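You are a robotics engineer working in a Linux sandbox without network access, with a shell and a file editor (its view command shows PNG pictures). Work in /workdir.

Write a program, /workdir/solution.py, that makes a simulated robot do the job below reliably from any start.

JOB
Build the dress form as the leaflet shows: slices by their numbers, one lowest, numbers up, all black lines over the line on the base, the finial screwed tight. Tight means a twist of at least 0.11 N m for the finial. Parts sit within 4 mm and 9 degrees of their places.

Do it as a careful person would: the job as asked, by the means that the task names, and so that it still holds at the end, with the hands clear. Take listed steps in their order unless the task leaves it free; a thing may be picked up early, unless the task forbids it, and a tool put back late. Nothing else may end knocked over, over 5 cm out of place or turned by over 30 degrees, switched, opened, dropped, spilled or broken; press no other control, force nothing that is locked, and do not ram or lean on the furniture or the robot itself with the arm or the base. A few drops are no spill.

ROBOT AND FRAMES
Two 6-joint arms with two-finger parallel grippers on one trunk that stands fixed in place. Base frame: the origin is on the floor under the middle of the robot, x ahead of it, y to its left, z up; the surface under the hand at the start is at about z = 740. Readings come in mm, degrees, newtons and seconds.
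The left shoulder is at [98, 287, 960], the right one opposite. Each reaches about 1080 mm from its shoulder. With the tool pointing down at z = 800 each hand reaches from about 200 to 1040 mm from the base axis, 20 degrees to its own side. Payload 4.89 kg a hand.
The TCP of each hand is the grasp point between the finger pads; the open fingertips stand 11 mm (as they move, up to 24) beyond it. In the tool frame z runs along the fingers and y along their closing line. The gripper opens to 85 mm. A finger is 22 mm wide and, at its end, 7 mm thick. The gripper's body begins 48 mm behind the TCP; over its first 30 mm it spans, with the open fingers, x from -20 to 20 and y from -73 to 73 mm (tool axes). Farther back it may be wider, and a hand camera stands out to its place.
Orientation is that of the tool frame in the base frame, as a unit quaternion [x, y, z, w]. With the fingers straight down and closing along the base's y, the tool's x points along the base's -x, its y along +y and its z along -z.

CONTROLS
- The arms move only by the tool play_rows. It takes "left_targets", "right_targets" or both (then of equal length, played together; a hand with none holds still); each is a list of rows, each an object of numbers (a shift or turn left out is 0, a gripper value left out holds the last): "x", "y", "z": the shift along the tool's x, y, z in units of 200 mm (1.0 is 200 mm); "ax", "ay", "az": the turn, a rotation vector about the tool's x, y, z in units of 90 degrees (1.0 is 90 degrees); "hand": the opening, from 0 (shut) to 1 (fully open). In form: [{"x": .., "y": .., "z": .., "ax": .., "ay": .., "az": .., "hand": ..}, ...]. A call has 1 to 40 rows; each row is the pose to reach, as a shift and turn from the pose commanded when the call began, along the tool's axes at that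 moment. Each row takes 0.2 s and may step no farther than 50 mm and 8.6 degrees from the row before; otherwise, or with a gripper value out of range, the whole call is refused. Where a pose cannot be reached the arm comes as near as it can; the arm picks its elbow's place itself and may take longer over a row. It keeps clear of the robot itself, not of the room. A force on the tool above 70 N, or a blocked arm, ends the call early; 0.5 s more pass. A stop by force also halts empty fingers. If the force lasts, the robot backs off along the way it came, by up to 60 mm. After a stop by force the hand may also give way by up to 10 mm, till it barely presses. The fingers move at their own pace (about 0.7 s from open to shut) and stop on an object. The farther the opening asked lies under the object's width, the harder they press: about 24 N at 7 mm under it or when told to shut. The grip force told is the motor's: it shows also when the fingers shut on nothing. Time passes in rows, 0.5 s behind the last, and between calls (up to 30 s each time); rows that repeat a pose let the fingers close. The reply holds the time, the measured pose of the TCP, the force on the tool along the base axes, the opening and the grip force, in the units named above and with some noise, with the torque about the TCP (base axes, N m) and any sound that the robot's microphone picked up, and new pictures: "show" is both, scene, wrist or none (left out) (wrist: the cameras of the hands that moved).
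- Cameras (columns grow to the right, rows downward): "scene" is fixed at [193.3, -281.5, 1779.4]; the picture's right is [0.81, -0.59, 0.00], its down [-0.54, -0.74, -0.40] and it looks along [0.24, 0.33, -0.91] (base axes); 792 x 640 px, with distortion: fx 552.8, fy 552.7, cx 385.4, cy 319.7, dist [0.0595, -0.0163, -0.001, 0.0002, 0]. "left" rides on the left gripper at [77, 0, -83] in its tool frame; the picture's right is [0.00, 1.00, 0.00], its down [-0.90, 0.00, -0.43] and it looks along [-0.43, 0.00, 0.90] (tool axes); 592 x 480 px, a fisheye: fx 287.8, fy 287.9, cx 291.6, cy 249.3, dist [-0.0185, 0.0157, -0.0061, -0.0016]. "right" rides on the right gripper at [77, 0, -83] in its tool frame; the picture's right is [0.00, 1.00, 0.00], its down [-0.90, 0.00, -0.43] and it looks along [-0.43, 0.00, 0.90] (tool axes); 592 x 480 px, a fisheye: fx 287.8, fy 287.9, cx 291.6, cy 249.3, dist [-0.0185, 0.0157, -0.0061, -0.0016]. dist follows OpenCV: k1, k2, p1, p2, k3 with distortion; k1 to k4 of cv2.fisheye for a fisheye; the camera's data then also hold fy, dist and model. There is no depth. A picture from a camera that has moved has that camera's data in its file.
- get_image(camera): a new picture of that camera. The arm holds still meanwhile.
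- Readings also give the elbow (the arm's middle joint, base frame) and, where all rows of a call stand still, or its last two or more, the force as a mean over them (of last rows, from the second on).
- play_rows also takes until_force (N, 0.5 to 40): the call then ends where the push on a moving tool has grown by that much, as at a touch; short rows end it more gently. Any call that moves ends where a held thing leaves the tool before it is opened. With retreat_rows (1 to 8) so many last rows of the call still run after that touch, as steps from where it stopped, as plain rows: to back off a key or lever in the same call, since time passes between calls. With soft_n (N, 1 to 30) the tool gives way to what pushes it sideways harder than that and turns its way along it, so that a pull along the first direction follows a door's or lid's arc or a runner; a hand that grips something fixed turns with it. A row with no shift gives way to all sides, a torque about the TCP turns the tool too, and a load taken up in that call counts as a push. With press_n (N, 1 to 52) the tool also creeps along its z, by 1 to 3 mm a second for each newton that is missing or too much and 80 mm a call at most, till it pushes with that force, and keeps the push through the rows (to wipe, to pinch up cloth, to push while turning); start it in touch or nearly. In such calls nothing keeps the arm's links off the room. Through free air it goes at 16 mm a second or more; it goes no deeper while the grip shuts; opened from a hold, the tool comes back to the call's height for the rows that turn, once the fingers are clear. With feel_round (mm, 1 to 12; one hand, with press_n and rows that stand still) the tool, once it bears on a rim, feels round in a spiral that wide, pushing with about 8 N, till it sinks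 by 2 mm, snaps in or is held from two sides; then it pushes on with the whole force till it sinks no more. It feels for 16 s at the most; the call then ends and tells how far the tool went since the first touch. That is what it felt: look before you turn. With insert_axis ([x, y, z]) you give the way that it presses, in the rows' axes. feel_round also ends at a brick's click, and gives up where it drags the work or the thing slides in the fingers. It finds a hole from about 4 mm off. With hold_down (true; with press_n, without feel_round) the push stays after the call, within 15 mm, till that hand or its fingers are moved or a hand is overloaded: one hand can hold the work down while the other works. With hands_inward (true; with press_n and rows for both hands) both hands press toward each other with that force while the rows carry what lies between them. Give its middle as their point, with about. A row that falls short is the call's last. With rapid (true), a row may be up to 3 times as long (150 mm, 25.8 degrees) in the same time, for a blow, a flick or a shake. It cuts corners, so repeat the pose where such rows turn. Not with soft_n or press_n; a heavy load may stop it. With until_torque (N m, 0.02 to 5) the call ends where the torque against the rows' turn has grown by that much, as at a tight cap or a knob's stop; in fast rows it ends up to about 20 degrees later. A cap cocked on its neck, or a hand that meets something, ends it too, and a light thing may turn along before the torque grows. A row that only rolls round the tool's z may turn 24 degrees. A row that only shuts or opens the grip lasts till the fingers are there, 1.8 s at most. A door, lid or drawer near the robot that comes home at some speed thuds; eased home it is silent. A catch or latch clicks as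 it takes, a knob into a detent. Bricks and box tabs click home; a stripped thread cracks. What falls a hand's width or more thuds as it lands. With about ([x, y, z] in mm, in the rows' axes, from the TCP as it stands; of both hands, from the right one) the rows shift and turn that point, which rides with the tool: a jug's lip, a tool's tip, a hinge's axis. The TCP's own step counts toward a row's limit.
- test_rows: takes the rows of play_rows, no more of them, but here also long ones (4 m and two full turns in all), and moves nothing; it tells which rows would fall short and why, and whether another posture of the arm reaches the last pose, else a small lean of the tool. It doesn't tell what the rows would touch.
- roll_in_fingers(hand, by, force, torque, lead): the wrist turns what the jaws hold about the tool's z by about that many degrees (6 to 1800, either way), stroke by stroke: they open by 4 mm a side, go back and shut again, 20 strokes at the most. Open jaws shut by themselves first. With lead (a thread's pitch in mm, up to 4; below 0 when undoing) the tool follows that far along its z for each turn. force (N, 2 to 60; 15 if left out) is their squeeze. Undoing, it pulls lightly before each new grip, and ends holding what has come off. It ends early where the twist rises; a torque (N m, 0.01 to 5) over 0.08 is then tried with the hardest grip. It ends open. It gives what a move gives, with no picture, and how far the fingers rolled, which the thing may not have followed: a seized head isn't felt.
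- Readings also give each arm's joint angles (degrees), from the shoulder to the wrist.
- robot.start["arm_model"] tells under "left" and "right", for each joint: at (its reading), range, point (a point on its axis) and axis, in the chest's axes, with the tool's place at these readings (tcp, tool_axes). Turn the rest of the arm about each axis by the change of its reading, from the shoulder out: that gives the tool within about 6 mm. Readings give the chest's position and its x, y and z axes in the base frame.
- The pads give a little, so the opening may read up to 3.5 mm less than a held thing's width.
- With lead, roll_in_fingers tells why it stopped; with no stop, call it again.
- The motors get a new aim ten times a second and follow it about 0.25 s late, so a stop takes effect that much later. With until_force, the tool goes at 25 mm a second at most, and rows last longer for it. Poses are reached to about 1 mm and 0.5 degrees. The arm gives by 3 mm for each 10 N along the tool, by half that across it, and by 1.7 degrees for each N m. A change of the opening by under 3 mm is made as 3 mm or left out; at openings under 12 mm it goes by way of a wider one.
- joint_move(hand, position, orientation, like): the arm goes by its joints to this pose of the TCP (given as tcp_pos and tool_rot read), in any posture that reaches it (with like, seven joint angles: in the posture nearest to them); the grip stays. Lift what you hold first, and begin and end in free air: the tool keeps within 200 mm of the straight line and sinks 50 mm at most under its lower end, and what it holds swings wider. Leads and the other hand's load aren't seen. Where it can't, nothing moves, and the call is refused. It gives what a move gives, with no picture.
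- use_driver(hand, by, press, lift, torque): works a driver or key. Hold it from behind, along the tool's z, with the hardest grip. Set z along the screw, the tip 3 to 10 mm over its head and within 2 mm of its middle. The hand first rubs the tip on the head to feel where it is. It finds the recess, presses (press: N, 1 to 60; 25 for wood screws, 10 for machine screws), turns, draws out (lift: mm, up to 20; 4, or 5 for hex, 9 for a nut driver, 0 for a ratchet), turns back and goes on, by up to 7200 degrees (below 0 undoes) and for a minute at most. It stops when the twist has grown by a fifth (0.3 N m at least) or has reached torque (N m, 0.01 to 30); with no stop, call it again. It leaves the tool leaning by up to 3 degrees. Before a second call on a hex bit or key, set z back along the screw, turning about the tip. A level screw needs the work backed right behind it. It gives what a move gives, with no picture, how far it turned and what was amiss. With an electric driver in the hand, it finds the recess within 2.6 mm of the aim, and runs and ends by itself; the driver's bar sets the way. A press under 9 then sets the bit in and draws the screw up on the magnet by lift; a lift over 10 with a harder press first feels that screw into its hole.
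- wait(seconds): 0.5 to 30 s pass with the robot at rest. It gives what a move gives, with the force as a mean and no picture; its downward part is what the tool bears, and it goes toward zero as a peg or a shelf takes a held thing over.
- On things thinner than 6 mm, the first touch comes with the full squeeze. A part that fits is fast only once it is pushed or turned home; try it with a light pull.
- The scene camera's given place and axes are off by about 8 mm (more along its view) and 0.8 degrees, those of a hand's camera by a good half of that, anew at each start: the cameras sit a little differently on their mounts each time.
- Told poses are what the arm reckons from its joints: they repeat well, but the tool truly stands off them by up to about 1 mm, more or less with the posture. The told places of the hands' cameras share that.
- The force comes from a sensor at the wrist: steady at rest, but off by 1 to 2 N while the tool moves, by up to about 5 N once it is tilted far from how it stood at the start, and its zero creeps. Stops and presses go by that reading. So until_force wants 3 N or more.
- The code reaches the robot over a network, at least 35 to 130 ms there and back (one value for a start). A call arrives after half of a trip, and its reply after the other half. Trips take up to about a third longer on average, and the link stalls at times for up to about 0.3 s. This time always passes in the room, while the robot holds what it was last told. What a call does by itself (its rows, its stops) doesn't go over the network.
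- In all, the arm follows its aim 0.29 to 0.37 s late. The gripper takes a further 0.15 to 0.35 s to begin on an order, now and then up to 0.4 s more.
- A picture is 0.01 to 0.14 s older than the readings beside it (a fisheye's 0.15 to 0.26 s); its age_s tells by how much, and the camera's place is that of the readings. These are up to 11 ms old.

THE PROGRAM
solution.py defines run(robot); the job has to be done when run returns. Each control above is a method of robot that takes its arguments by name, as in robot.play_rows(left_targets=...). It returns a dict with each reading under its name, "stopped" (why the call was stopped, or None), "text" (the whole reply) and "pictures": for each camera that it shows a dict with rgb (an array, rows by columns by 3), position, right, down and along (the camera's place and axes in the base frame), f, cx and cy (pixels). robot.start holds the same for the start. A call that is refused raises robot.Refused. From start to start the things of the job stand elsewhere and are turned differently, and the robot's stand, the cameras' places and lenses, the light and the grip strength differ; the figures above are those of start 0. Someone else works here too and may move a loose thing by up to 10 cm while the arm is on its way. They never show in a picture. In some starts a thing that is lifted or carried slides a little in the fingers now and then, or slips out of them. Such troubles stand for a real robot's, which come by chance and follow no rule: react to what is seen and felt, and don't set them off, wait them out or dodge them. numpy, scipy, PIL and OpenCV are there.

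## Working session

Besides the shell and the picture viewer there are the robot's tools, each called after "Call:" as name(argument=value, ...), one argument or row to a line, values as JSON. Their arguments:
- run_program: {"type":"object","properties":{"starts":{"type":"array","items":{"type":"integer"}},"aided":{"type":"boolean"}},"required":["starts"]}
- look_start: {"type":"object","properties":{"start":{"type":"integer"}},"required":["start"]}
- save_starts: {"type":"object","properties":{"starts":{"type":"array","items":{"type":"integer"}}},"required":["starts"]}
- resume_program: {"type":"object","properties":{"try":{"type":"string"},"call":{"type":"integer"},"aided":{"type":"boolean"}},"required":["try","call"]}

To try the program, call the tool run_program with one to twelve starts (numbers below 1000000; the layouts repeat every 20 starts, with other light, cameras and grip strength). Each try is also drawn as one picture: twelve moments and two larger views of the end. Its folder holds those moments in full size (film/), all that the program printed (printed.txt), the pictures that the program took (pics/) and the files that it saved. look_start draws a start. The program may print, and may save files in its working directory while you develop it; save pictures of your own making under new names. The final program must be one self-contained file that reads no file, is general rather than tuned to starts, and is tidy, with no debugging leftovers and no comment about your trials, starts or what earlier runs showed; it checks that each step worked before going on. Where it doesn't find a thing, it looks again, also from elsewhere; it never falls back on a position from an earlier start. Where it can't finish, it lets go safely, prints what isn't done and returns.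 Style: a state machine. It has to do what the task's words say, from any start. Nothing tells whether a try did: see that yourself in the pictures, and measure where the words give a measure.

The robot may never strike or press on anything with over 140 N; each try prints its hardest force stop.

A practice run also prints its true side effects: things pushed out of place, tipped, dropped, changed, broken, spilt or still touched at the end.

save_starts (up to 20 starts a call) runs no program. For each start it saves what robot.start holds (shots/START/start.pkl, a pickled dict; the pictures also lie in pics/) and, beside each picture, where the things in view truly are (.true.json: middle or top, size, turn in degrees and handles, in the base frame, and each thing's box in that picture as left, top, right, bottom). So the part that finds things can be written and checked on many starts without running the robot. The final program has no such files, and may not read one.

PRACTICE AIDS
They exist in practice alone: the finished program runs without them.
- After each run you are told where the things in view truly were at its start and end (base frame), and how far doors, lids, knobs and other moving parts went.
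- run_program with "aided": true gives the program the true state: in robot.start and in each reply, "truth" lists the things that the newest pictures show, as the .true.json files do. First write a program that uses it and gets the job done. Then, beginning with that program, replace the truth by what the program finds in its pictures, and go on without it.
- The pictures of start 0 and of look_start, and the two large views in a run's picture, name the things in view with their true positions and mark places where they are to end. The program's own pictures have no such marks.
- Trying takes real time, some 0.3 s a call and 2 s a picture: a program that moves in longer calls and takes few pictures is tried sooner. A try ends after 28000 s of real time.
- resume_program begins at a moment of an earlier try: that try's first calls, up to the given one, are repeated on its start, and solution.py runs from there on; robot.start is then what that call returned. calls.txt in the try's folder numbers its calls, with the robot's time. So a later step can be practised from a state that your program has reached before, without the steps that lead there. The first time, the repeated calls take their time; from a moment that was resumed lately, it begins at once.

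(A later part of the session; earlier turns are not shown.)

Call:
run_program(
  starts=[202,203,204,205,206,207,208,210,211,214,216,217],
  aided=false,
)

```text
start 202: the program ran to its end; ended at 1418 s after 699 calls; force stops 0; side effects: none; picture: runs/024_start202/film.png
truly, at the start (base frame, mm): dress form base middle [437.0, -11.0, 875.0], turned -89.0 degrees; stem ball middle [453.0, -227.0, 762.0], turned 115.0 degrees; pin dish middle [446.0, 261.0, 754.0], turned 140.0 degrees; stem column middle [363.0, 177.0, 765.0], turned -85.0 degrees; hip plate middle [449.0, -139.0, 752.0], turned -55.0 degrees; body slice middle [415.0, -432.0, 753.0], turned 79.0 degrees; body slice middle [271.0, 271.0, 754.0], turned -87.0 degrees; body slice middle [286.0, -152.0, 754.0], turned -154.0 degrees; body slice middle [372.0, 406.0, 754.0], turned 90.0 degrees; body slice middle [407.0, 110.0, 751.0], turned 45.0 degrees; body slice middle [272.0, -380.0, 754.0], turned -168.0 degrees; body slice middle [274.0, 402.0, 754.0], turned -111.0 degrees; body slice middle [361.0, -279.0, 754.0], turned -95.0 degrees; body slice middle [343.0, 270.0, 754.0], turned -92.0 degrees; body slice middle [282.0, -282.0, 754.0], turned -85.0 degrees; body slice middle [470.0, 375.0, 754.0], turned 148.0 degrees
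truly, at the end (base frame, mm): dress form base middle [437.0, -11.0, 875.0], turned -89.0 degrees; pin dish middle [437.0, -12.0, 794.0], turned 172.0 degrees; stem column middle [437.0, -12.0, 808.0], turned -91.0 degrees; hip plate middle [437.0, -11.0, 830.0], turned -88.0 degrees; body slice middle [439.0, -11.0, 841.0], turned -89.0 degrees; body slice middle [439.0, -11.0, 853.0], turned -88.0 degrees; body slice middle [439.0, -11.0, 864.0], turned -88.0 degrees; body slice middle [438.0, -11.0, 876.0], turned -88.0 degrees; body slice middle [437.0, -11.0, 888.0], turned -89.0 degrees; body slice middle [437.0, -11.0, 900.0], turned -89.0 degrees; body slice middle [436.0, -11.0, 912.0], turned -89.0 degrees; body slice middle [434.0, -11.0, 924.0], turned -88.0 degrees; body slice middle [433.0, -11.0, 936.0], turned -89.0 degrees; body slice middle [434.0, -11.0, 948.0], turned -89.0 degrees; body slice middle [436.0, -11.0, 960.0], turned -89.0 degrees; body slice middle [438.0, -11.0, 972.0], turned -89.0 degrees
The dress form is built.

start 203: the program ran to its end; ended at 1286 s after 585 calls; force stops 0; side effects: none; picture: runs/024_start203/film.png
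truly, at the start (base frame, mm): dress form base middle [489.0, -95.0, 875.0], turned -87.0 degrees; stem ball middle [353.0, -286.0, 762.0], turned -91.0 degrees; pin dish middle [465.0, 175.0, 754.0], turned -68.0 degrees; stem column middle [384.0, 1.0, 761.0], turned 29.0 degrees; hip plate middle [466.0, -275.0, 752.0], turned 75.0 degrees; body slice middle [399.0, -477.0, 754.0], turned 33.0 degrees; body slice middle [280.0, 157.0, 754.0], turned -81.0 degrees; body slice middle [273.0, -262.0, 754.0], turned 121.0 degrees; body slice middle [341.0, 315.0, 752.0], turned -178.0 degrees; body slice middle [435.0, 95.0, 754.0], turned -177.0 degrees; body slice middle [286.0, -490.0, 754.0], turned -84.0 degrees; body slice middle [269.0, 256.0, 754.0], turned -84.0 degrees; body slice middle [367.0, -362.0, 754.0], turned 168.0 degrees; body slice middle [353.0, 162.0, 754.0], turned -87.0 degrees; body slice middle [277.0, -390.0, 754.0], turned -84.0 degrees; body slice middle [440.0, 267.0, 754.0], turned -33.0 degrees
truly, at the end (base frame, mm): dress form base middle [489.0, -95.0, 875.0], turned -87.0 degrees; stem ball middle [489.0, -95.0, 774.0], turned 171.0 degrees; pin dish middle [489.0, -95.0, 794.0], turned -72.0 degrees; stem column middle [489.0, -94.0, 808.0], turned 96.0 degrees; hip plate middle [489.0, -95.0, 830.0], turned 91.0 degrees; body slice middle [491.0, -95.0, 841.0], turned -88.0 degrees; body slice middle [492.0, -95.0, 853.0], turned -87.0 degrees; body slice middle [491.0, -95.0, 864.0], turned -87.0 degrees; body slice middle [490.0, -95.0, 876.0], turned -88.0 degrees; body slice middle [489.0, -95.0, 888.0], turned -88.0 degrees; body slice middle [488.0, -95.0, 900.0], turned -87.0 degrees; body slice middle [488.0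, -95.0, 912.0], turned -88.0 degrees; body slice middle [486.0, -95.0, 924.0], turned -87.0 degrees; body slice middle [485.0, -95.0, 936.0], turned -87.0 degrees; body slice middle [486.0, -95.0, 948.0], turned -88.0 degrees; body slice middle [488.0, -95.0, 960.0], turned -88.0 degrees
The dress form is built.

start 204: the program ran to its end; ended at 1493 s after 806 calls; force stops 0; side effects: none; picture: runs/024_start204/film.png
truly, at the start (base frame, mm): dress form base middle [464.0, -147.0, 875.0], turned -15.0 degrees; stem ball middle [443.0, -568.0, 762.0], turned 35.0 degrees; pin dish middle [503.0, 117.0, 754.0], turned -138.0 degrees; stem column middle [524.0, 11.0, 765.0], turned -15.0 degrees; hip plate middle [482.0, -316.0, 752.0], turned 4.0 degrees; body slice middle [356.0, -566.0, 754.0], turned -142.0 degrees; body slice middle [279.0, 115.0, 754.0], turned -86.0 degrees; body slice middle [246.0, -300.0, 754.0], turned 110.0 degrees; body slice middle [357.0, 215.0, 754.0], turned -98.0 degrees; body slice middle [435.0, 15.0, 754.0], turned -94.0 degrees; body slice middle [256.0, -514.0, 754.0], turned -167.0 degrees; body slice middle [277.0, 243.0, 754.0], turned -171.0 degrees; body slice middle [397.0, -454.0, 754.0], turned 158.0 degrees; body slice middle [387.0, 111.0, 754.0], turned -72.0 degrees; body slice middle [269.0, -421.0, 754.0], turned 95.0 degrees; body slice middle [487.0, 265.0, 753.0], turned -39.0 degrees
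truly, at the end (base frame, mm): dress form base middle [399.0, -97.0, 877.0], turned -15.0 degrees; pin dish middle [400.0, -93.0, 796.0], turned -154.0 degrees; stem column middle [400.0, -94.0, 810.0], turned -15.0 degrees; hip plate middle [400.0, -94.0, 832.0], turned -15.0 degrees; body slice middle [400.0, -93.0, 843.0], turned -15.0 degrees; body slice middle [400.0, -94.0, 855.0], turned -15.0 degrees; body slice middle [400.0, -94.0, 867.0], turned -15.0 degrees; body slice middle [399.0, -96.0, 879.0], turned -15.0 degrees; body slice middle [399.0, -98.0, 891.0], turned -15.0 degrees; body slice middle [398.0, -99.0, 902.0], turned -15.0 degrees; body slice middle [398.0, -100.0, 914.0], turned -15.0 degrees; body slice middle [621.0, -40.0, 762.0], turned 92.0 degrees; body slice middle [387.0, 111.0, 754.0], turned -72.0 degrees; body slice middle [269.0, -421.0, 754.0], turned 95.0 degrees; body slice middle [487.0, 265.0, 753.0], turned -39.0 degrees; body slice middle [277.0, 15.0, 754.0], turned -88.0 degrees
Not done: slice 8, slice 9, slice 10, slice 11, slice 12, neck, cap, finial

start 205: the program ran to its end; ended at 1295 s after 634 calls; force stops 0; side effects: none; picture: runs/024_start205/film.png
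truly, at the start (base frame, mm): dress form base middle [432.0, -73.0, 875.0], turned 69.0 degrees; stem ball middle [370.0, -247.0, 762.0], turned -95.0 degrees; pin dish middle [426.0, 226.0, 754.0], turned -93.0 degrees; stem column middle [497.0, 180.0, 765.0], turned 50.0 degrees; hip plate middle [463.0, -245.0, 752.0], turned -124.0 degrees; body slice middle [370.0, -447.0, 754.0], turned -89.0 degrees; body slice middle [270.0, 225.0, 754.0], turned -85.0 degrees; body slice middle [263.0, -247.0, 754.0], turned 105.0 degrees; body slice middle [327.0, 344.0, 754.0], turned 95.0 degrees; body slice middle [490.0, 94.0, 754.0], turned -161.0 degrees; body slice middle [277.0, -478.0, 754.0], turned -83.0 degrees; body slice middle [232.0, 346.0, 754.0], turned 89.0 degrees; body slice middle [370.0, -322.0, 754.0], turned 58.0 degrees; body slice middle [343.0, 226.0, 754.0], turned -91.0 degrees; body slice middle [286.0, -347.0, 754.0], turned -88.0 degrees; body slice middle [473.0, 326.0, 754.0], turned 166.0 degrees
truly, at the end (base frame, mm): dress form base middle [432.0, -74.0, 875.0], turned 69.0 degrees; stem ball middle [432.0, -73.0, 774.0], turned -41.0 degrees; pin dish middle [432.0, -74.0, 794.0], turned -94.0 degrees; stem column middle [431.0, -74.0, 808.0], turned 85.0 degrees; hip plate middle [432.0, -73.0, 830.0], turned -111.0 degrees; body slice middle [430.0, -73.0, 841.0], turned 69.0 degrees; body slice middle [430.0, -73.0, 853.0], turned 69.0 degrees; body slice middle [430.0, -73.0, 864.0], turned 69.0 degrees; body slice middle [431.0, -74.0, 876.0], turned 69.0 degrees; body slice middle [432.0, -74.0, 888.0], turned 69.0 degrees; body slice middle [433.0, -74.0, 900.0], turned 69.0 degrees; body slice middle [434.0, -75.0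, 912.0], turned 69.0 degrees; body slice middle [436.0, -75.0, 924.0], turned 69.0 degrees; body slice middle [436.0, -75.0, 936.0], turned 69.0 degrees; body slice middle [436.0, -75.0, 948.0], turned 69.0 degrees; body slice middle [433.0, -74.0, 960.0], turned 68.0 degrees
The dress form is built.

start 206: the program ran to its end; ended at 1509 s after 705 calls; force stops 0; side effects: none; picture: runs/024_start206/film.png
truly, at the start (base frame, mm): dress form base middle [716.0, -65.0, 875.0], turned 56.0 degrees; stem ball middle [743.0, -212.0, 762.0], turned 21.0 degrees; pin dish middle [821.0, 227.0, 754.0], turned -30.0 degrees; stem column middle [634.0, 103.0, 765.0], turned -105.0 degrees; hip plate middle [715.0, -273.0, 752.0], turned 178.0 degrees; body slice middle [644.0, -447.0, 754.0], turned -90.0 degrees; body slice middle [565.0, 241.0, 754.0], turned -105.0 degrees; body slice middle [571.0, -245.0, 754.0], turned -97.0 degrees; body slice middle [654.0, 362.0, 754.0], turned -145.0 degrees; body slice middle [730.0, 122.0, 754.0], turned -96.0 degrees; body slice middle [541.0, -471.0, 754.0], turned -65.0 degrees; body slice middle [577.0, 326.0, 754.0], turned -91.0 degrees; body slice middle [655.0, -362.0, 754.0], turned -3.0 degrees; body slice middle [650.0, 224.0, 754.0], turned -93.0 degrees; body slice middle [562.0, -345.0, 754.0], turned -89.0 degrees; body slice middle [750.0, 328.0, 754.0], turned -121.0 degrees
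truly, at the end (base frame, mm): dress form base middle [716.0, -65.0, 875.0], turned 56.0 degrees; stem ball middle [715.0, -64.0, 774.0], turned 22.0 degrees; pin dish middle [717.0, -65.0, 794.0], turned -24.0 degrees; stem column middle [716.0, -64.0, 808.0], turned -46.0 degrees; hip plate middle [715.0, -65.0, 830.0], turned -125.0 degrees; body slice middle [714.0, -63.0, 841.0], turned 55.0 degrees; body slice middle [714.0, -64.0, 853.0], turned 55.0 degrees; body slice middle [714.0, -64.0, 864.0], turned 55.0 degrees; body slice middle [715.0, -64.0, 876.0], turned 55.0 degrees; body slice middle [716.0, -65.0, 888.0], turned 55.0 degrees; body slice middle [716.0, -65.0, 900.0], turned 56.0 degrees; body slice middle [716.0, -66.0, 912.0], turned 56.0 degrees; body slice middle [718.0, -67.0, 924.0], turned 56.0 degrees; body slice middle [719.0, -67.0, 936.0], turned 56.0 degrees; body slice middle [718.0, -67.0, 948.0], turned 56.0 degrees; body slice middle [716.0, -66.0, 960.0], turned 56.0 degrees
The dress form is built.

start 207: the program ran to its end; ended at 1390 s after 706 calls; force stops 0; side effects: none; picture: runs/024_start207/film.png
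truly, at the start (base frame, mm): dress form base middle [577.0, -3.0, 875.0], turned -128.0 degrees; stem ball middle [476.0, -188.0, 762.0], turned -78.0 degrees; pin dish middle [626.0, 294.0, 754.0], turned 116.0 degrees; stem column middle [453.0, 191.0, 765.0], turned 102.0 degrees; hip plate middle [659.0, -239.0, 751.0], turned 64.0 degrees; body slice middle [456.0, -369.0, 754.0], turned -89.0 degrees; body slice middle [381.0, 267.0, 754.0], turned -87.0 degrees; body slice middle [380.0, -129.0, 754.0], turned -51.0 degrees; body slice middle [461.0, 397.0, 754.0], turned -36.0 degrees; body slice middle [574.0, 155.0, 754.0], turned 159.0 degrees; body slice middle [352.0, -421.0, 752.0], turned -125.0 degrees; body slice middle [352.0, 366.0, 754.0], turned -65.0 degrees; body slice middle [491.0, -274.0, 754.0], turned -100.0 degrees; body slice middle [454.0, 265.0, 754.0], turned -92.0 degrees; body slice middle [373.0, -267.0, 754.0], turned -88.0 degrees; body slice middle [537.0, 364.0, 754.0], turned -92.0 degrees
truly, at the end (base frame, mm): dress form base middle [578.0, -3.0, 875.0], turned -128.0 degrees; stem ball middle [578.0, -3.0, 774.0], turned -105.0 degrees; pin dish middle [578.0, -3.0, 794.0], turned 17.0 degrees; stem column middle [577.0, -3.0, 808.0], turned 96.0 degrees; hip plate middle [578.0, -3.0, 830.0], turned 52.0 degrees; body slice middle [580.0, -4.0, 841.0], turned -128.0 degrees; body slice middle [579.0, -5.0, 853.0], turned -128.0 degrees; body slice middle [579.0, -4.0, 864.0], turned -128.0 degrees; body slice middle [579.0, -4.0, 876.0], turned -127.0 degrees; body slice middle [578.0, -3.0, 888.0], turned -129.0 degrees; body slice middle [577.0, -2.0, 900.0], turned -128.0 degrees; body slice middle [577.0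, -2.0, 912.0], turned -128.0 degrees; body slice middle [575.0, -1.0, 924.0], turned -128.0 degrees; body slice middle [574.0, -1.0, 936.0], turned -128.0 degrees; body slice middle [575.0, -1.0, 948.0], turned -128.0 degrees; body slice middle [577.0, -2.0, 960.0], turned -128.0 degrees
The dress form is built.

start 208: the program ran to its end; ended at 1207 s after 576 calls; force stops 0; side effects: none; picture: runs/024_start208/film.png
truly, at the start (base frame, mm): dress form base middle [466.0, -74.0, 875.0], turned 176.0 degrees; stem ball middle [448.0, -432.0, 762.0], turned -67.0 degrees; pin dish middle [469.0, 214.0, 754.0], turned 16.0 degrees; stem column middle [363.0, 133.0, 765.0], turned -9.0 degrees; hip plate middle [409.0, -211.0, 752.0], turned -95.0 degrees; body slice middle [347.0, -450.0, 754.0], turned -45.0 degrees; body slice middle [260.0, 232.0, 754.0], turned 104.0 degrees; body slice middle [282.0, -212.0, 754.0], turned -112.0 degrees; body slice middle [374.0, 314.0, 754.0], turned -102.0 degrees; body slice middle [439.0, 109.0, 754.0], turned -98.0 degrees; body slice middle [245.0, -444.0, 754.0], turned -155.0 degrees; body slice middle [311.0, 371.0, 752.0], turned 72.0 degrees; body slice middle [330.0, -313.0, 754.0], turned -94.0 degrees; body slice middle [356.0, 221.0, 754.0], turned 109.0 degrees; body slice middle [240.0, -330.0, 754.0], turned 73.0 degrees; body slice middle [527.0, 337.0, 754.0], turned 161.0 degrees
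truly, at the end (base frame, mm): dress form base middle [466.0, -74.0, 875.0], turned 176.0 degrees; pin dish middle [467.0, -74.0, 794.0], turned 63.0 degrees; stem column middle [467.0, -74.0, 808.0], turned 70.0 degrees; hip plate middle [466.0, -74.0, 830.0], turned 177.0 degrees; body slice middle [466.0, -76.0, 841.0], turned 176.0 degrees; body slice middle [466.0, -76.0, 853.0], turned 176.0 degrees; body slice middle [466.0, -76.0, 864.0], turned 175.0 degrees; body slice middle [466.0, -75.0, 876.0], turned 176.0 degrees; body slice middle [466.0, -74.0, 888.0], turned 176.0 degrees; body slice middle [466.0, -73.0, 900.0], turned 176.0 degrees; body slice middle [466.0, -73.0, 912.0], turned 176.0 degrees; body slice middle [466.0, -70.0, 924.0], turned 176.0 degrees; body slice middle [466.0, -70.0, 936.0], turned 176.0 degrees; body slice middle [466.0, -70.0, 948.0], turned 176.0 degrees; body slice middle [466.0, -73.0, 960.0], turned 176.0 degrees; body slice middle [466.0, -74.0, 972.0], turned 176.0 degrees
The dress form is built.

start 210: the program ran to its end; ended at 1523 s after 705 calls; force stops 0; side effects: none; picture: runs/024_start210/film.png
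truly, at the start (base frame, mm): dress form base middle [571.0, -117.0, 875.0], turned -169.0 degrees; stem ball middle [621.0, -296.0, 762.0], turned 105.0 degrees; pin dish middle [649.0, 169.0, 754.0], turned -145.0 degrees; stem column middle [690.0, 24.0, 753.0], turned -73.0 degrees; hip plate middle [471.0, -244.0, 752.0], turned -96.0 degrees; body slice middle [448.0, -511.0, 753.0], turned 54.0 degrees; body slice middle [390.0, 181.0, 754.0], turned -89.0 degrees; body slice middle [379.0, -237.0, 754.0], turned -4.0 degrees; body slice middle [515.0, 284.0, 754.0], turned -179.0 degrees; body slice middle [570.0, 21.0, 753.0], turned -132.0 degrees; body slice middle [339.0, -475.0, 754.0], turned -159.0 degrees; body slice middle [362.0, 290.0, 754.0], turned -106.0 degrees; body slice middle [441.0, -325.0, 754.0], turned -85.0 degrees; body slice middle [463.0, 176.0, 754.0], turned -95.0 degrees; body slice middle [344.0, -357.0, 754.0], turned -44.0 degrees; body slice middle [637.0, 266.0, 754.0], turned 41.0 degrees
truly, at the end (base frame, mm): dress form base middle [571.0, -117.0, 875.0], turned -170.0 degrees; pin dish middle [571.0, -118.0, 794.0], turned -168.0 degrees; stem column middle [571.0, -117.0, 808.0], turned 141.0 degrees; hip plate middle [571.0, -117.0, 830.0], turned 11.0 degrees; body slice middle [571.0, -120.0, 841.0], turned -170.0 degrees; body slice middle [571.0, -119.0, 853.0], turned -170.0 degrees; body slice middle [571.0, -120.0, 864.0], turned -170.0 degrees; body slice middle [571.0, -119.0, 876.0], turned -170.0 degrees; body slice middle [571.0, -117.0, 888.0], turned -169.0 degrees; body slice middle [571.0, -117.0, 900.0], turned -170.0 degrees; body slice middle [570.0, -116.0, 912.0], turned -170.0 degrees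; body slice middle [570.0, -114.0, 924.0], turned -170.0 degrees; body slice middle [570.0, -113.0, 936.0], turned -170.0 degrees; body slice middle [570.0, -113.0, 948.0], turned -170.0 degrees; body slice middle [570.0, -116.0, 960.0], turned -170.0 degrees; body slice middle [571.0, -118.0, 972.0], turned -170.0 degrees
The dress form is built.

start 211: the program ran to its end; ended at 1574 s after 784 calls; force stops 0; side effects: none; picture: runs/024_start211/film.png
truly, at the start (base frame, mm): dress form base middle [490.0, -22.0, 875.0], turned 143.0 degrees; stem ball middle [554.0, -218.0, 762.0], turned -41.0 degrees; pin dish middle [597.0, 314.0, 754.0], turned -10.0 degrees; stem column middle [633.0, 137.0, 753.0], turned -88.0 degrees; hip plate middle [473.0, -180.0, 752.0], turned -93.0 degrees; body slice middle [412.0, -385.0, 754.0], turned -84.0 degrees; body slice middle [329.0, 265.0, 754.0], turned -86.0 degrees; body slice middle [317.0, -193.0, 754.0], turned -91.0 degrees; body slice middle [407.0, 365.0, 754.0], turned -98.0 degrees; body slice middle [440.0, 145.0, 754.0], turned 138.0 degrees; body slice middle [331.0, -392.0, 754.0], turned -82.0 degrees; body slice middle [326.0, 365.0, 754.0], turned -89.0 degrees; body slice middle [398.0, -286.0, 754.0], turned -92.0 degrees; body slice middle [402.0, 265.0, 754.0], turned -91.0 degrees; body slice middle [320.0, -293.0, 754.0], turned -82.0 degrees; body slice middle [484.0, 365.0, 754.0], turned -91.0 degrees
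truly, at the end (base frame, mm): dress form base middle [490.0, -23.0, 875.0], turned 144.0 degrees; pin dish middle [490.0, -23.0, 794.0], turned 13.0 degrees; stem column middle [489.0, -23.0, 808.0], turned 180.0 degrees; hip plate middle [490.0, -23.0, 830.0], turned -35.0 degrees; body slice middle [489.0, -25.0, 841.0], turned 144.0 degrees; body slice middle [488.0, -25.0, 853.0], turned 143.0 degrees; body slice middle [488.0, -25.0, 864.0], turned 143.0 degrees; body slice middle [489.0, -24.0, 876.0], turned 144.0 degrees; body slice middle [490.0, -23.0, 888.0], turned 144.0 degrees; body slice middle [490.0, -23.0, 900.0], turned 144.0 degrees; body slice middle [490.0, -22.0, 912.0], turned 144.0 degrees; body slice middle [492.0, -20.0, 924.0], turned 144.0 degrees; body slice middle [492.0, -20.0, 936.0], turned 144.0 degrees; body slice middle [492.0, -20.0, 948.0], turned 144.0 degrees; body slice middle [490.0, -23.0, 960.0], turned 142.0 degrees; body slice middle [489.0, -24.0, 972.0], turned 144.0 degrees
The dress form is built.

start 214: the program ran to its end; ended at 1447 s after 646 calls; force stops 0; side effects: none; picture: runs/024_start214/film.png
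truly, at the start (base frame, mm): dress form base middle [693.0, 12.0, 875.0], turned -99.0 degrees; stem ball middle [608.0, -119.0, 757.0], turned -151.0 degrees; pin dish middle [697.0, 269.0, 754.0], turned -2.0 degrees; stem column middle [579.0, 207.0, 765.0], turned -86.0 degrees; hip plate middle [624.0, -220.0, 752.0], turned -24.0 degrees; body slice middle [617.0, -434.0, 753.0], turned 74.0 degrees; body slice middle [508.0, 283.0, 754.0], turned 57.0 degrees; body slice middle [494.0, -181.0, 754.0], turned 82.0 degrees; body slice middle [623.0, 365.0, 754.0], turned -65.0 degrees; body slice middle [677.0, 142.0, 754.0], turned -155.0 degrees; body slice middle [494.0, -399.0, 754.0], turned 16.0 degrees; body slice middle [497.0, 394.0, 754.0], turned -6.0 degrees; body slice middle [604.0, -340.0, 754.0], turned -10.0 degrees; body slice middle [594.0, 275.0, 754.0], turned -93.0 degrees; body slice middle [521.0, -288.0, 754.0], turned -84.0 degrees; body slice middle [734.0, 407.0, 754.0], turned 32.0 degrees
truly, at the end (base frame, mm): dress form base middle [692.0, 12.0, 875.0], turned -102.0 degrees; stem ball middle [693.0, 12.0, 774.0], turned 150.0 degrees; pin dish middle [692.0, 12.0, 794.0], turned 29.0 degrees; stem column middle [692.0, 12.0, 808.0], turned -165.0 degrees; hip plate middle [692.0, 11.0, 830.0], turned -102.0 degrees; body slice middle [694.0, 11.0, 841.0], turned -102.0 degrees; body slice middle [694.0, 11.0, 853.0], turned -102.0 degrees; body slice middle [694.0, 11.0, 864.0], turned -101.0 degrees; body slice middle [693.0, 11.0, 876.0], turned -103.0 degrees; body slice middle [692.0, 12.0, 888.0], turned -103.0 degrees; body slice middle [691.0, 12.0, 900.0], turned -102.0 degrees; body slice middle [691.0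, 12.0, 912.0], turned -102.0 degrees; body slice middle [689.0, 12.0, 924.0], turned -101.0 degrees; body slice middle [688.0, 13.0, 936.0], turned -102.0 degrees; body slice middle [689.0, 13.0, 948.0], turned -102.0 degrees; body slice middle [691.0, 12.0, 960.0], turned -102.0 degrees
The dress form is built.

start 216: the program ran to its end; ended at 1271 s after 584 calls; force stops 0; side effects: none; picture: runs/024_start216/film.png
truly, at the start (base frame, mm): dress form base middle [536.0, -52.0, 875.0], turned 112.0 degrees; stem ball middle [422.0, -183.0, 762.0], turned 39.0 degrees; pin dish middle [476.0, 211.0, 754.0], turned -101.0 degrees; stem column middle [534.0, 148.0, 765.0], turned 14.0 degrees; hip plate middle [516.0, -185.0, 752.0], turned -124.0 degrees; body slice middle [422.0, -485.0, 751.0], turned -38.0 degrees; body slice middle [322.0, 231.0, 754.0], turned -93.0 degrees; body slice middle [307.0, -215.0, 754.0], turned 126.0 degrees; body slice middle [412.0, 320.0, 754.0], turned -105.0 degrees; body slice middle [451.0, 102.0, 754.0], turned -43.0 degrees; body slice middle [307.0, -485.0, 750.0], turned -175.0 degrees; body slice middle [331.0, 331.0, 754.0], turned -96.0 degrees; body slice middle [402.0, -325.0, 754.0], turned -96.0 degrees; body slice middle [394.0, 222.0, 754.0], turned -99.0 degrees; body slice middle [323.0, -325.0, 754.0], turned -87.0 degrees; body slice middle [488.0, 311.0, 754.0], turned -99.0 degrees
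truly, at the end (base frame, mm): dress form base middle [536.0, -53.0, 875.0], turned 113.0 degrees; stem ball middle [537.0, -53.0, 774.0], turned -146.0 degrees; pin dish middle [538.0, -52.0, 794.0], turned -102.0 degrees; stem column middle [537.0, -53.0, 808.0], turned 111.0 degrees; hip plate middle [537.0, -53.0, 830.0], turned -67.0 degrees; body slice middle [535.0, -54.0, 841.0], turned 113.0 degrees; body slice middle [534.0, -53.0, 853.0], turned 113.0 degrees; body slice middle [534.0, -54.0, 864.0], turned 112.0 degrees; body slice middle [535.0, -53.0, 876.0], turned 113.0 degrees; body slice middle [537.0, -53.0, 888.0], turned 113.0 degrees; body slice middle [537.0, -52.0, 900.0], turned 113.0 degrees; body slice middle [538.0, -52.0, 912.0], turned 113.0 degrees; body slice middle [540.0, -51.0, 924.0], turned 113.0 degrees; body slice middle [540.0, -51.0, 936.0], turned 113.0 degrees; body slice middle [540.0, -51.0, 948.0], turned 113.0 degrees; body slice middle [537.0, -52.0, 960.0], turned 112.0 degrees
The dress form is built.

start 217: the program ran to its end; ended at 1652 s after 815 calls; force stops 0; side effects: none; picture: runs/024_start217/film.png
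truly, at the start (base frame, mm): dress form base middle [679.0, -19.0, 875.0], turned -9.0 degrees; stem ball middle [689.0, -149.0, 762.0], turned 153.0 degrees; pin dish middle [807.0, 272.0, 754.0], turned -153.0 degrees; stem column middle [618.0, 107.0, 765.0], turned -59.0 degrees; hip plate middle [711.0, -383.0, 752.0], turned 11.0 degrees; body slice middle [608.0, -375.0, 754.0], turned -88.0 degrees; body slice middle [547.0, 242.0, 754.0], turned -83.0 degrees; body slice middle [523.0, -126.0, 753.0], turned 142.0 degrees; body slice middle [612.0, 402.0, 752.0], turned 146.0 degrees; body slice middle [669.0, 162.0, 754.0], turned 80.0 degrees; body slice middle [502.0, -374.0, 754.0], turned 136.0 degrees; body slice middle [538.0, 341.0, 754.0], turned -86.0 degrees; body slice middle [602.0, -275.0, 754.0], turned -96.0 degrees; body slice middle [619.0, 245.0, 754.0], turned -88.0 degrees; body slice middle [514.0, -278.0, 754.0], turned 127.0 degrees; body slice middle [703.0, 381.0, 754.0], turned -68.0 degrees
truly, at the end (base frame, mm): dress form base middle [679.0, -19.0, 875.0], turned -11.0 degrees; stem ball middle [679.0, -19.0, 774.0], turned -98.0 degrees; pin dish middle [680.0, -19.0, 794.0], turned -150.0 degrees; stem column middle [679.0, -19.0, 808.0], turned 11.0 degrees; hip plate middle [679.0, -19.0, 830.0], turned 169.0 degrees; body slice middle [680.0, -17.0, 841.0], turned -11.0 degrees; body slice middle [679.0, -17.0, 853.0], turned -11.0 degrees; body slice middle [680.0, -17.0, 864.0], turned -11.0 degrees; body slice middle [679.0, -18.0, 876.0], turned -12.0 degrees; body slice middle [679.0, -19.0, 888.0], turned -12.0 degrees; body slice middle [679.0, -20.0, 900.0], turned -11.0 degrees; body slice middle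 [679.0, -21.0, 912.0], turned -11.0 degrees; body slice middle [678.0, -23.0, 924.0], turned -11.0 degrees; body slice middle [678.0, -23.0, 936.0], turned -11.0 degrees; body slice middle [678.0, -23.0, 948.0], turned -11.0 degrees; body slice middle [679.0, -20.0, 960.0], turned -11.0 degrees
The dress form is built.
```

```bash
cd /workdir && ls runs | tail -20 && ls runs/024_start204 runs/024_start204/pics | head -50 && cat runs/024_start204/printed.txt && cmp solution.py tmp/final_v2.py && wc -l solution.py
```

```text
019_start156
019_start159
019_start170
019_start178
020_start156
021_start156
022_start156
023_start156
024_start202
024_start203
024_start204
024_start205
024_start206
024_start207
024_start208
024_start210
024_start211
024_start214
024_start216
024_start217
runs/024_start204:
calls.txt
film
film.png
pics
printed.txt
solution.py

runs/024_start204/pics:
000_left.json
000_left.png
000_right.json
000_right.png
000_scene.json
000_scene.png
004_scene.json
004_scene.png
005_left.json
005_left.png
006_right.json
006_right.png
012_left.json
012_left.png
015_left.json
015_left.png
019_left.json
019_left.png
022_left.json
022_left.png
026_left.json
026_left.png
029_left.json
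029_left.png
033_left.json
033_left.png
036_left.json
036_left.png
043_right.json
043_right.png
046_right.json
046_right.png
050_right.json
050_right.png
053_right.json
053_right.png
057_right.json
057_right.png
060_right.json
060_right.png
064_right.json
Not done: slice 8, slice 9, slice 10, slice 11, slice 12, neck, cap, finial
2100 solution.py
```

View /workdir/runs/024_start204/film.png

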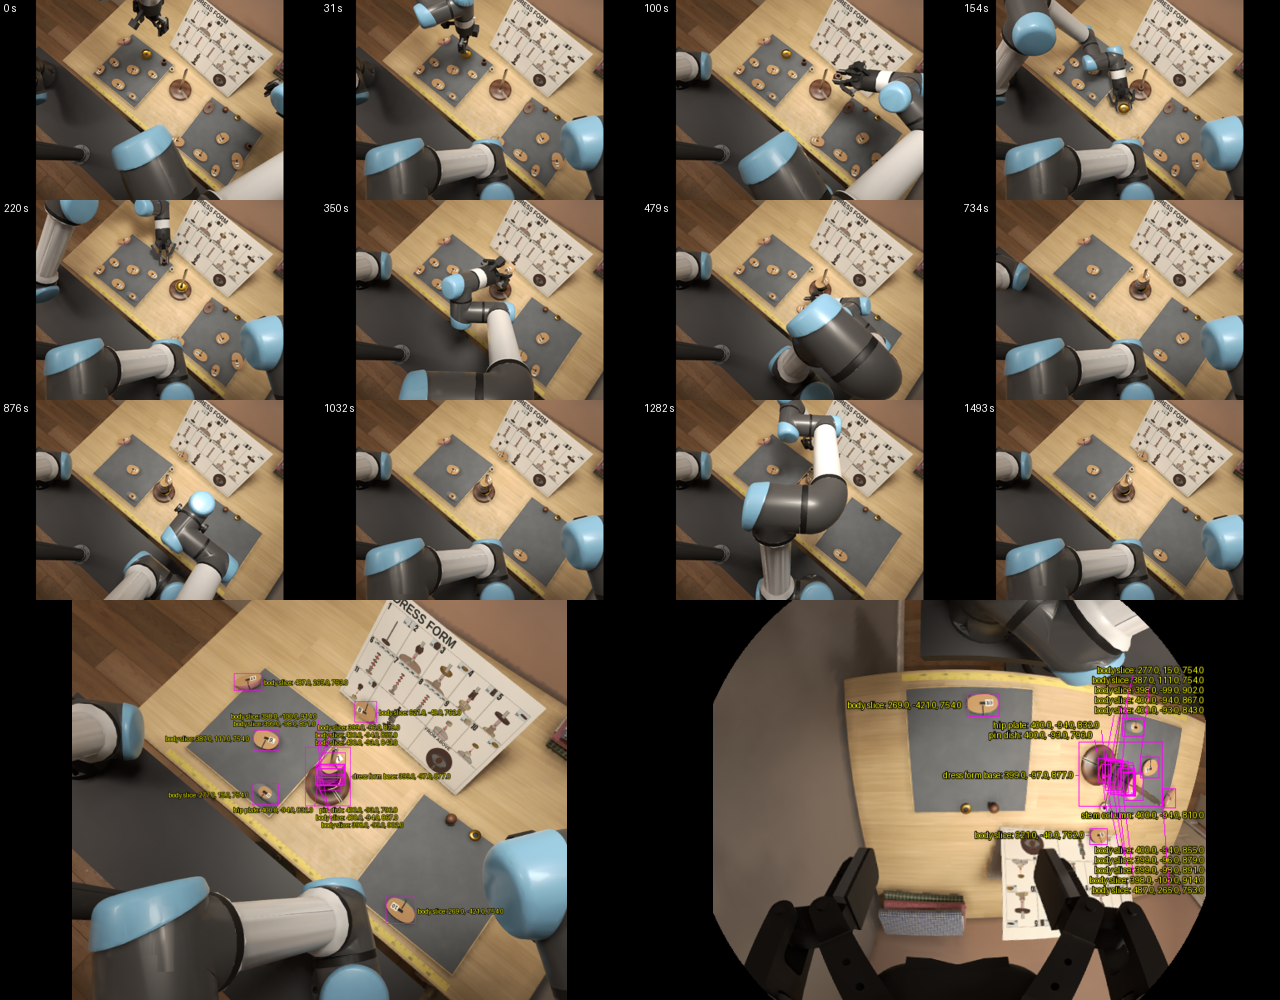

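```bash
cd /workdir && head -5 runs/024_start204/calls.txt && awk '{print}' runs/024_start204/calls.txt | cut -c1-200 | sed -n '330,520p'
```

```text
1 3.7 s play_rows
2 7.0 s play_rows
3 7.1 s get_image
4 7.2 s get_image
5 7.3 s get_image
330 604.4 s play_rows
331 609.5 s play_rows
332 609.6 s get_image
333 611.4 s play_rows
334 611.4 s get_image
335 614.1 s play_rows
336 616.5 s play_rows
337 620.0 s play_rows
338 624.3 s play_rows
339 627.0 s play_rows
340 628.5 s play_rows
341 630.2 s play_rows
342 630.3 s get_image
343 630.9 s test_rows
344 636.3 s play_rows
345 638.4 s play_rows
346 638.5 s test_rows
347 641.8 s play_rows
348 641.9 s get_image
349 644.6 s play_rows
350 645.9 s play_rows
351 647.4 s play_rows
352 649.5 s play_rows
353 650.4 s play_rows
354 651.9 s play_rows
355 652.3 s test_rows
356 658.2 s play_rows
357 658.3 s get_image
358 660.0 s play_rows
359 660.1 s get_image
360 662.8 s play_rows
361 665.1 s play_rows
362 668.6 s play_rows
363 672.4 s play_rows
364 675.0 s play_rows
365 676.3 s play_rows
366 678.0 s play_rows
367 678.1 s get_image
368 678.7 s test_rows
369 684.7 s play_rows
370 684.8 s test_rows
371 688.3 s play_rows
372 688.4 s get_image
373 691.0 s play_rows
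374 692.3 s play_rows
375 693.8 s play_rows
376 695.7 s play_rows
377 696.8 s play_rows
378 697.7 s play_rows
379 699.2 s play_rows
380 699.6 s test_rows
381 705.4 s play_rows
382 708.3 s play_rows
383 708.4 s get_image
384 710.1 s play_rows
385 710.2 s get_image
386 712.9 s play_rows
387 715.2 s play_rows
388 718.7 s play_rows
389 722.0 s play_rows
390 724.5 s play_rows
391 726.0 s play_rows
392 727.7 s play_rows
393 727.8 s get_image
394 728.6 s test_rows
395 733.9 s play_rows
396 736.0 s play_rows
397 737.1 s play_rows
398 737.3 s test_rows
399 740.6 s play_rows
400 740.7 s get_image
401 743.2 s play_rows
402 744.7 s play_rows
403 746.2 s play_rows
404 748.2 s play_rows
405 749.7 s play_rows
406 750.6 s play_rows
407 752.1 s play_rows
408 752.5 s test_rows
409 758.3 s play_rows
410 760.4 s play_rows
411 760.5 s get_image
412 762.2 s play_rows
413 762.3 s get_image
414 765.0 s play_rows
415 767.2 s play_rows
416 786.1 s play_rows
417 787.3 s play_rows
418 801.9 s play_rows
419 803.8 s play_rows
420 805.3 s play_rows
421 805.7 s test_rows
422 808.0 s play_rows
423 808.1 s get_image
424 809.9 s play_rows
425 810.0 s get_image
426 811.8 s play_rows
427 812.2 s test_rows
428 818.1 s play_rows
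429 818.3 s test_rows
430 822.4 s play_rows
431 823.5 s play_rows
432 823.6 s get_image
433 823.8 s test_rows
434 826.9 s play_rows
435 827.0 s get_image
436 827.1 s test_rows
437 830.1 s play_rows
438 830.1 s get_image
439 830.4 s test_rows
440 835.7 s play_rows
441 838.0 s play_rows
442 838.1 s get_image
443 838.5 s test_rows
444 842.2 s play_rows
445 842.3 s get_image
446 842.7 s test_rows
447 846.6 s play_rows
448 846.7 s get_image
449 846.9 s test_rows
450 851.7 s play_rows
451 851.8 s get_image
452 852.0 s test_rows
453 857.5 s play_rows
454 859.0 s play_rows
455 859.1 s get_image
456 859.7 s test_rows
457 864.4 s play_rows
458 864.5 s test_rows
459 867.4 s play_rows
460 868.5 s play_rows
461 870.2 s play_rows
462 870.3 s test_rows
463 870.4 s test_rows
464 872.5 s play_rows
465 872.6 s test_rows
466 876.2 s play_rows
467 876.2 s get_image
468 876.4 s test_rows
469 879.5 s play_rows
470 879.6 s get_image
471 879.9 s test_rows
472 884.6 s play_rows
473 884.7 s get_image
474 893.8 s test_rows
475 897.2 s play_rows
476 897.3 s test_rows
477 900.8 s play_rows
478 900.9 s get_image
479 901.1 s test_rows
480 903.4 s play_rows
481 903.5 s get_image
482 903.6 s test_rows
483 906.4 s play_rows
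484 906.5 s get_image
485 906.6 s test_rows
486 909.2 s play_rows
487 909.2 s get_image
488 909.4 s test_rows
489 911.7 s play_rows
490 911.8 s get_image
491 912.0 s test_rows
492 915.3 s play_rows
493 915.4 s get_image
494 915.6 s test_rows
495 918.5 s play_rows
496 918.6 s get_image
497 918.8 s test_rows
498 921.3 s play_rows
499 921.4 s get_image
500 921.7 s test_rows
501 925.4 s play_rows
502 925.6 s test_rows
503 928.7 s play_rows
504 928.8 s get_image
505 929.0 s test_rows
506 931.3 s play_rows
507 931.4 s get_image
508 931.5 s test_rows
509 934.2 s play_rows
510 934.3 s get_image
511 934.5 s test_rows
512 936.8 s play_rows
513 936.9 s get_image
514 937.1 s test_rows
515 940.4 s play_rows
516 940.5 s get_image
517 940.7 s test_rows
518 943.6 s play_rows
519 943.7 s get_image
520 943.9 s test_rows
```

```bash
cd /workdir && ls runs/024_start204/pics | grep png | tr '\n' ' '; ls runs/024_start204/film; ls src; wc -l src/*
```

```text
000_left.png 000_right.png 000_scene.png 004_scene.png 005_left.png 006_right.png 012_left.png 015_left.png 019_left.png 022_left.png 026_left.png 029_left.png 033_left.png 036_left.png 043_right.png 046_right.png 050_right.png 053_right.png 057_right.png 060_right.png 064_right.png 067_right.png 071_right.png 080_right.png 082_right.png 092_right.png 098_left.png 106_left.png 109_left.png 112_left.png 124_right.png 132_right.png 135_right.png 144_right.png 151_left.png 159_left.png 161_left.png 171_left.png 176_right.png 184_right.png 193_right.png 200_right.png 202_right.png 212_right.png 215_right.png 226_right.png 228_right.png 237_right.png 243_left.png 254_left.png 263_right.png 275_right.png 277_right.png 286_right.png 289_right.png 301_right.png 310_right.png 321_right.png 323_right.png 332_right.png 338_left.png 349_left.png 351_left.png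 360_left.png 364_left.png 375_left.png 377_left.png 386_left.png 392_right.png 402_right.png 404_right.png 412_right.png 417_left.png 429_left.png 431_left.png 439_left.png 447_right.png 458_right.png 460_right.png 471_right.png 473_right.png 480_left.png 483_left.png 487_left.png 491_left.png 494_left.png 497_left.png 500_left.png 504_left.png 517_right.png 520_right.png 523_right.png 528_left.png 531_left.png 534_left.png 537_left.png 540_left.png 543_left.png 546_left.png 549_left.png 555_right.png 558_right.png 561_right.png 564_right.png 567_right.png 570_right.png 573_right.png 576_right.png 579_right.png 584_right.png 588_right.png 591_right.png 596_left.png 599_left.png 602_left.png 608_right.png 612_right.png 618_left.png 622_left.png 627_left.png 630_left.png 633_left.png 638_right.png 641_right.png 645_right.png 648_right.png 651_right.png 654_right.png 660_left.png 663_left.png 666_left.png 669_left.png 672_left.png 675_left.png 678_left.png 681_left.png 686_right.png 689_right.png 692_right.png 695_right.png 698_right.png 701_right.png 704_right.png 707_right.png 711_right.png 714_right.png 717_right.png 720_right.png 723_right.png 727_right.png 730_right.png 733_right.png 736_right.png 739_right.png 742_right.png 746_right.png 750_right.png 753_right.png 756_right.png 759_right.png 762_right.png 766_right.png 769_right.png 772_right.png 775_right.png 778_right.png 781_right.png 785_right.png 789_right.png 792_right.png 795_right.png 798_right.png 801_right.png 805_right.png 808_right.png 811_right.png 814_right.png 817_right.png 820_right.png 824_right.png 828_right.png 831_right.png 834_right.png 837_right.png 840_right.png 844_right.png 847_right.png 850_right.png 853_right.png 856_right.png 859_right.png 863_right.png 00_0s.png
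01_31s.png
02_100s.png
03_154s.png
04_220s.png
05_350s.png
06_479s.png
07_734s.png
08_876s.png
09_1032s.png
10_1282s.png
11_1493s.png
10_geometry.py
20_camera.py
30_shapes.py
32_parts.py
33_plan.py
35_surroundings.py
36_finding.py
38_room.py
40_kinematics.py
42_gripper.py
44_hand.py
46_planning.py
60_job.py
    78 src/10_geometry.py
   153 src/20_camera.py
   157 src/30_shapes.py
    58 src/32_parts.py
   103 src/33_plan.py
   110 src/35_surroundings.py
   202 src/36_finding.py
   119 src/38_room.py
    69 src/40_kinematics.py
    33 src/42_gripper.py
   160 src/44_hand.py
   335 src/46_planning.py
   542 src/60_job.py
  2119 total
```

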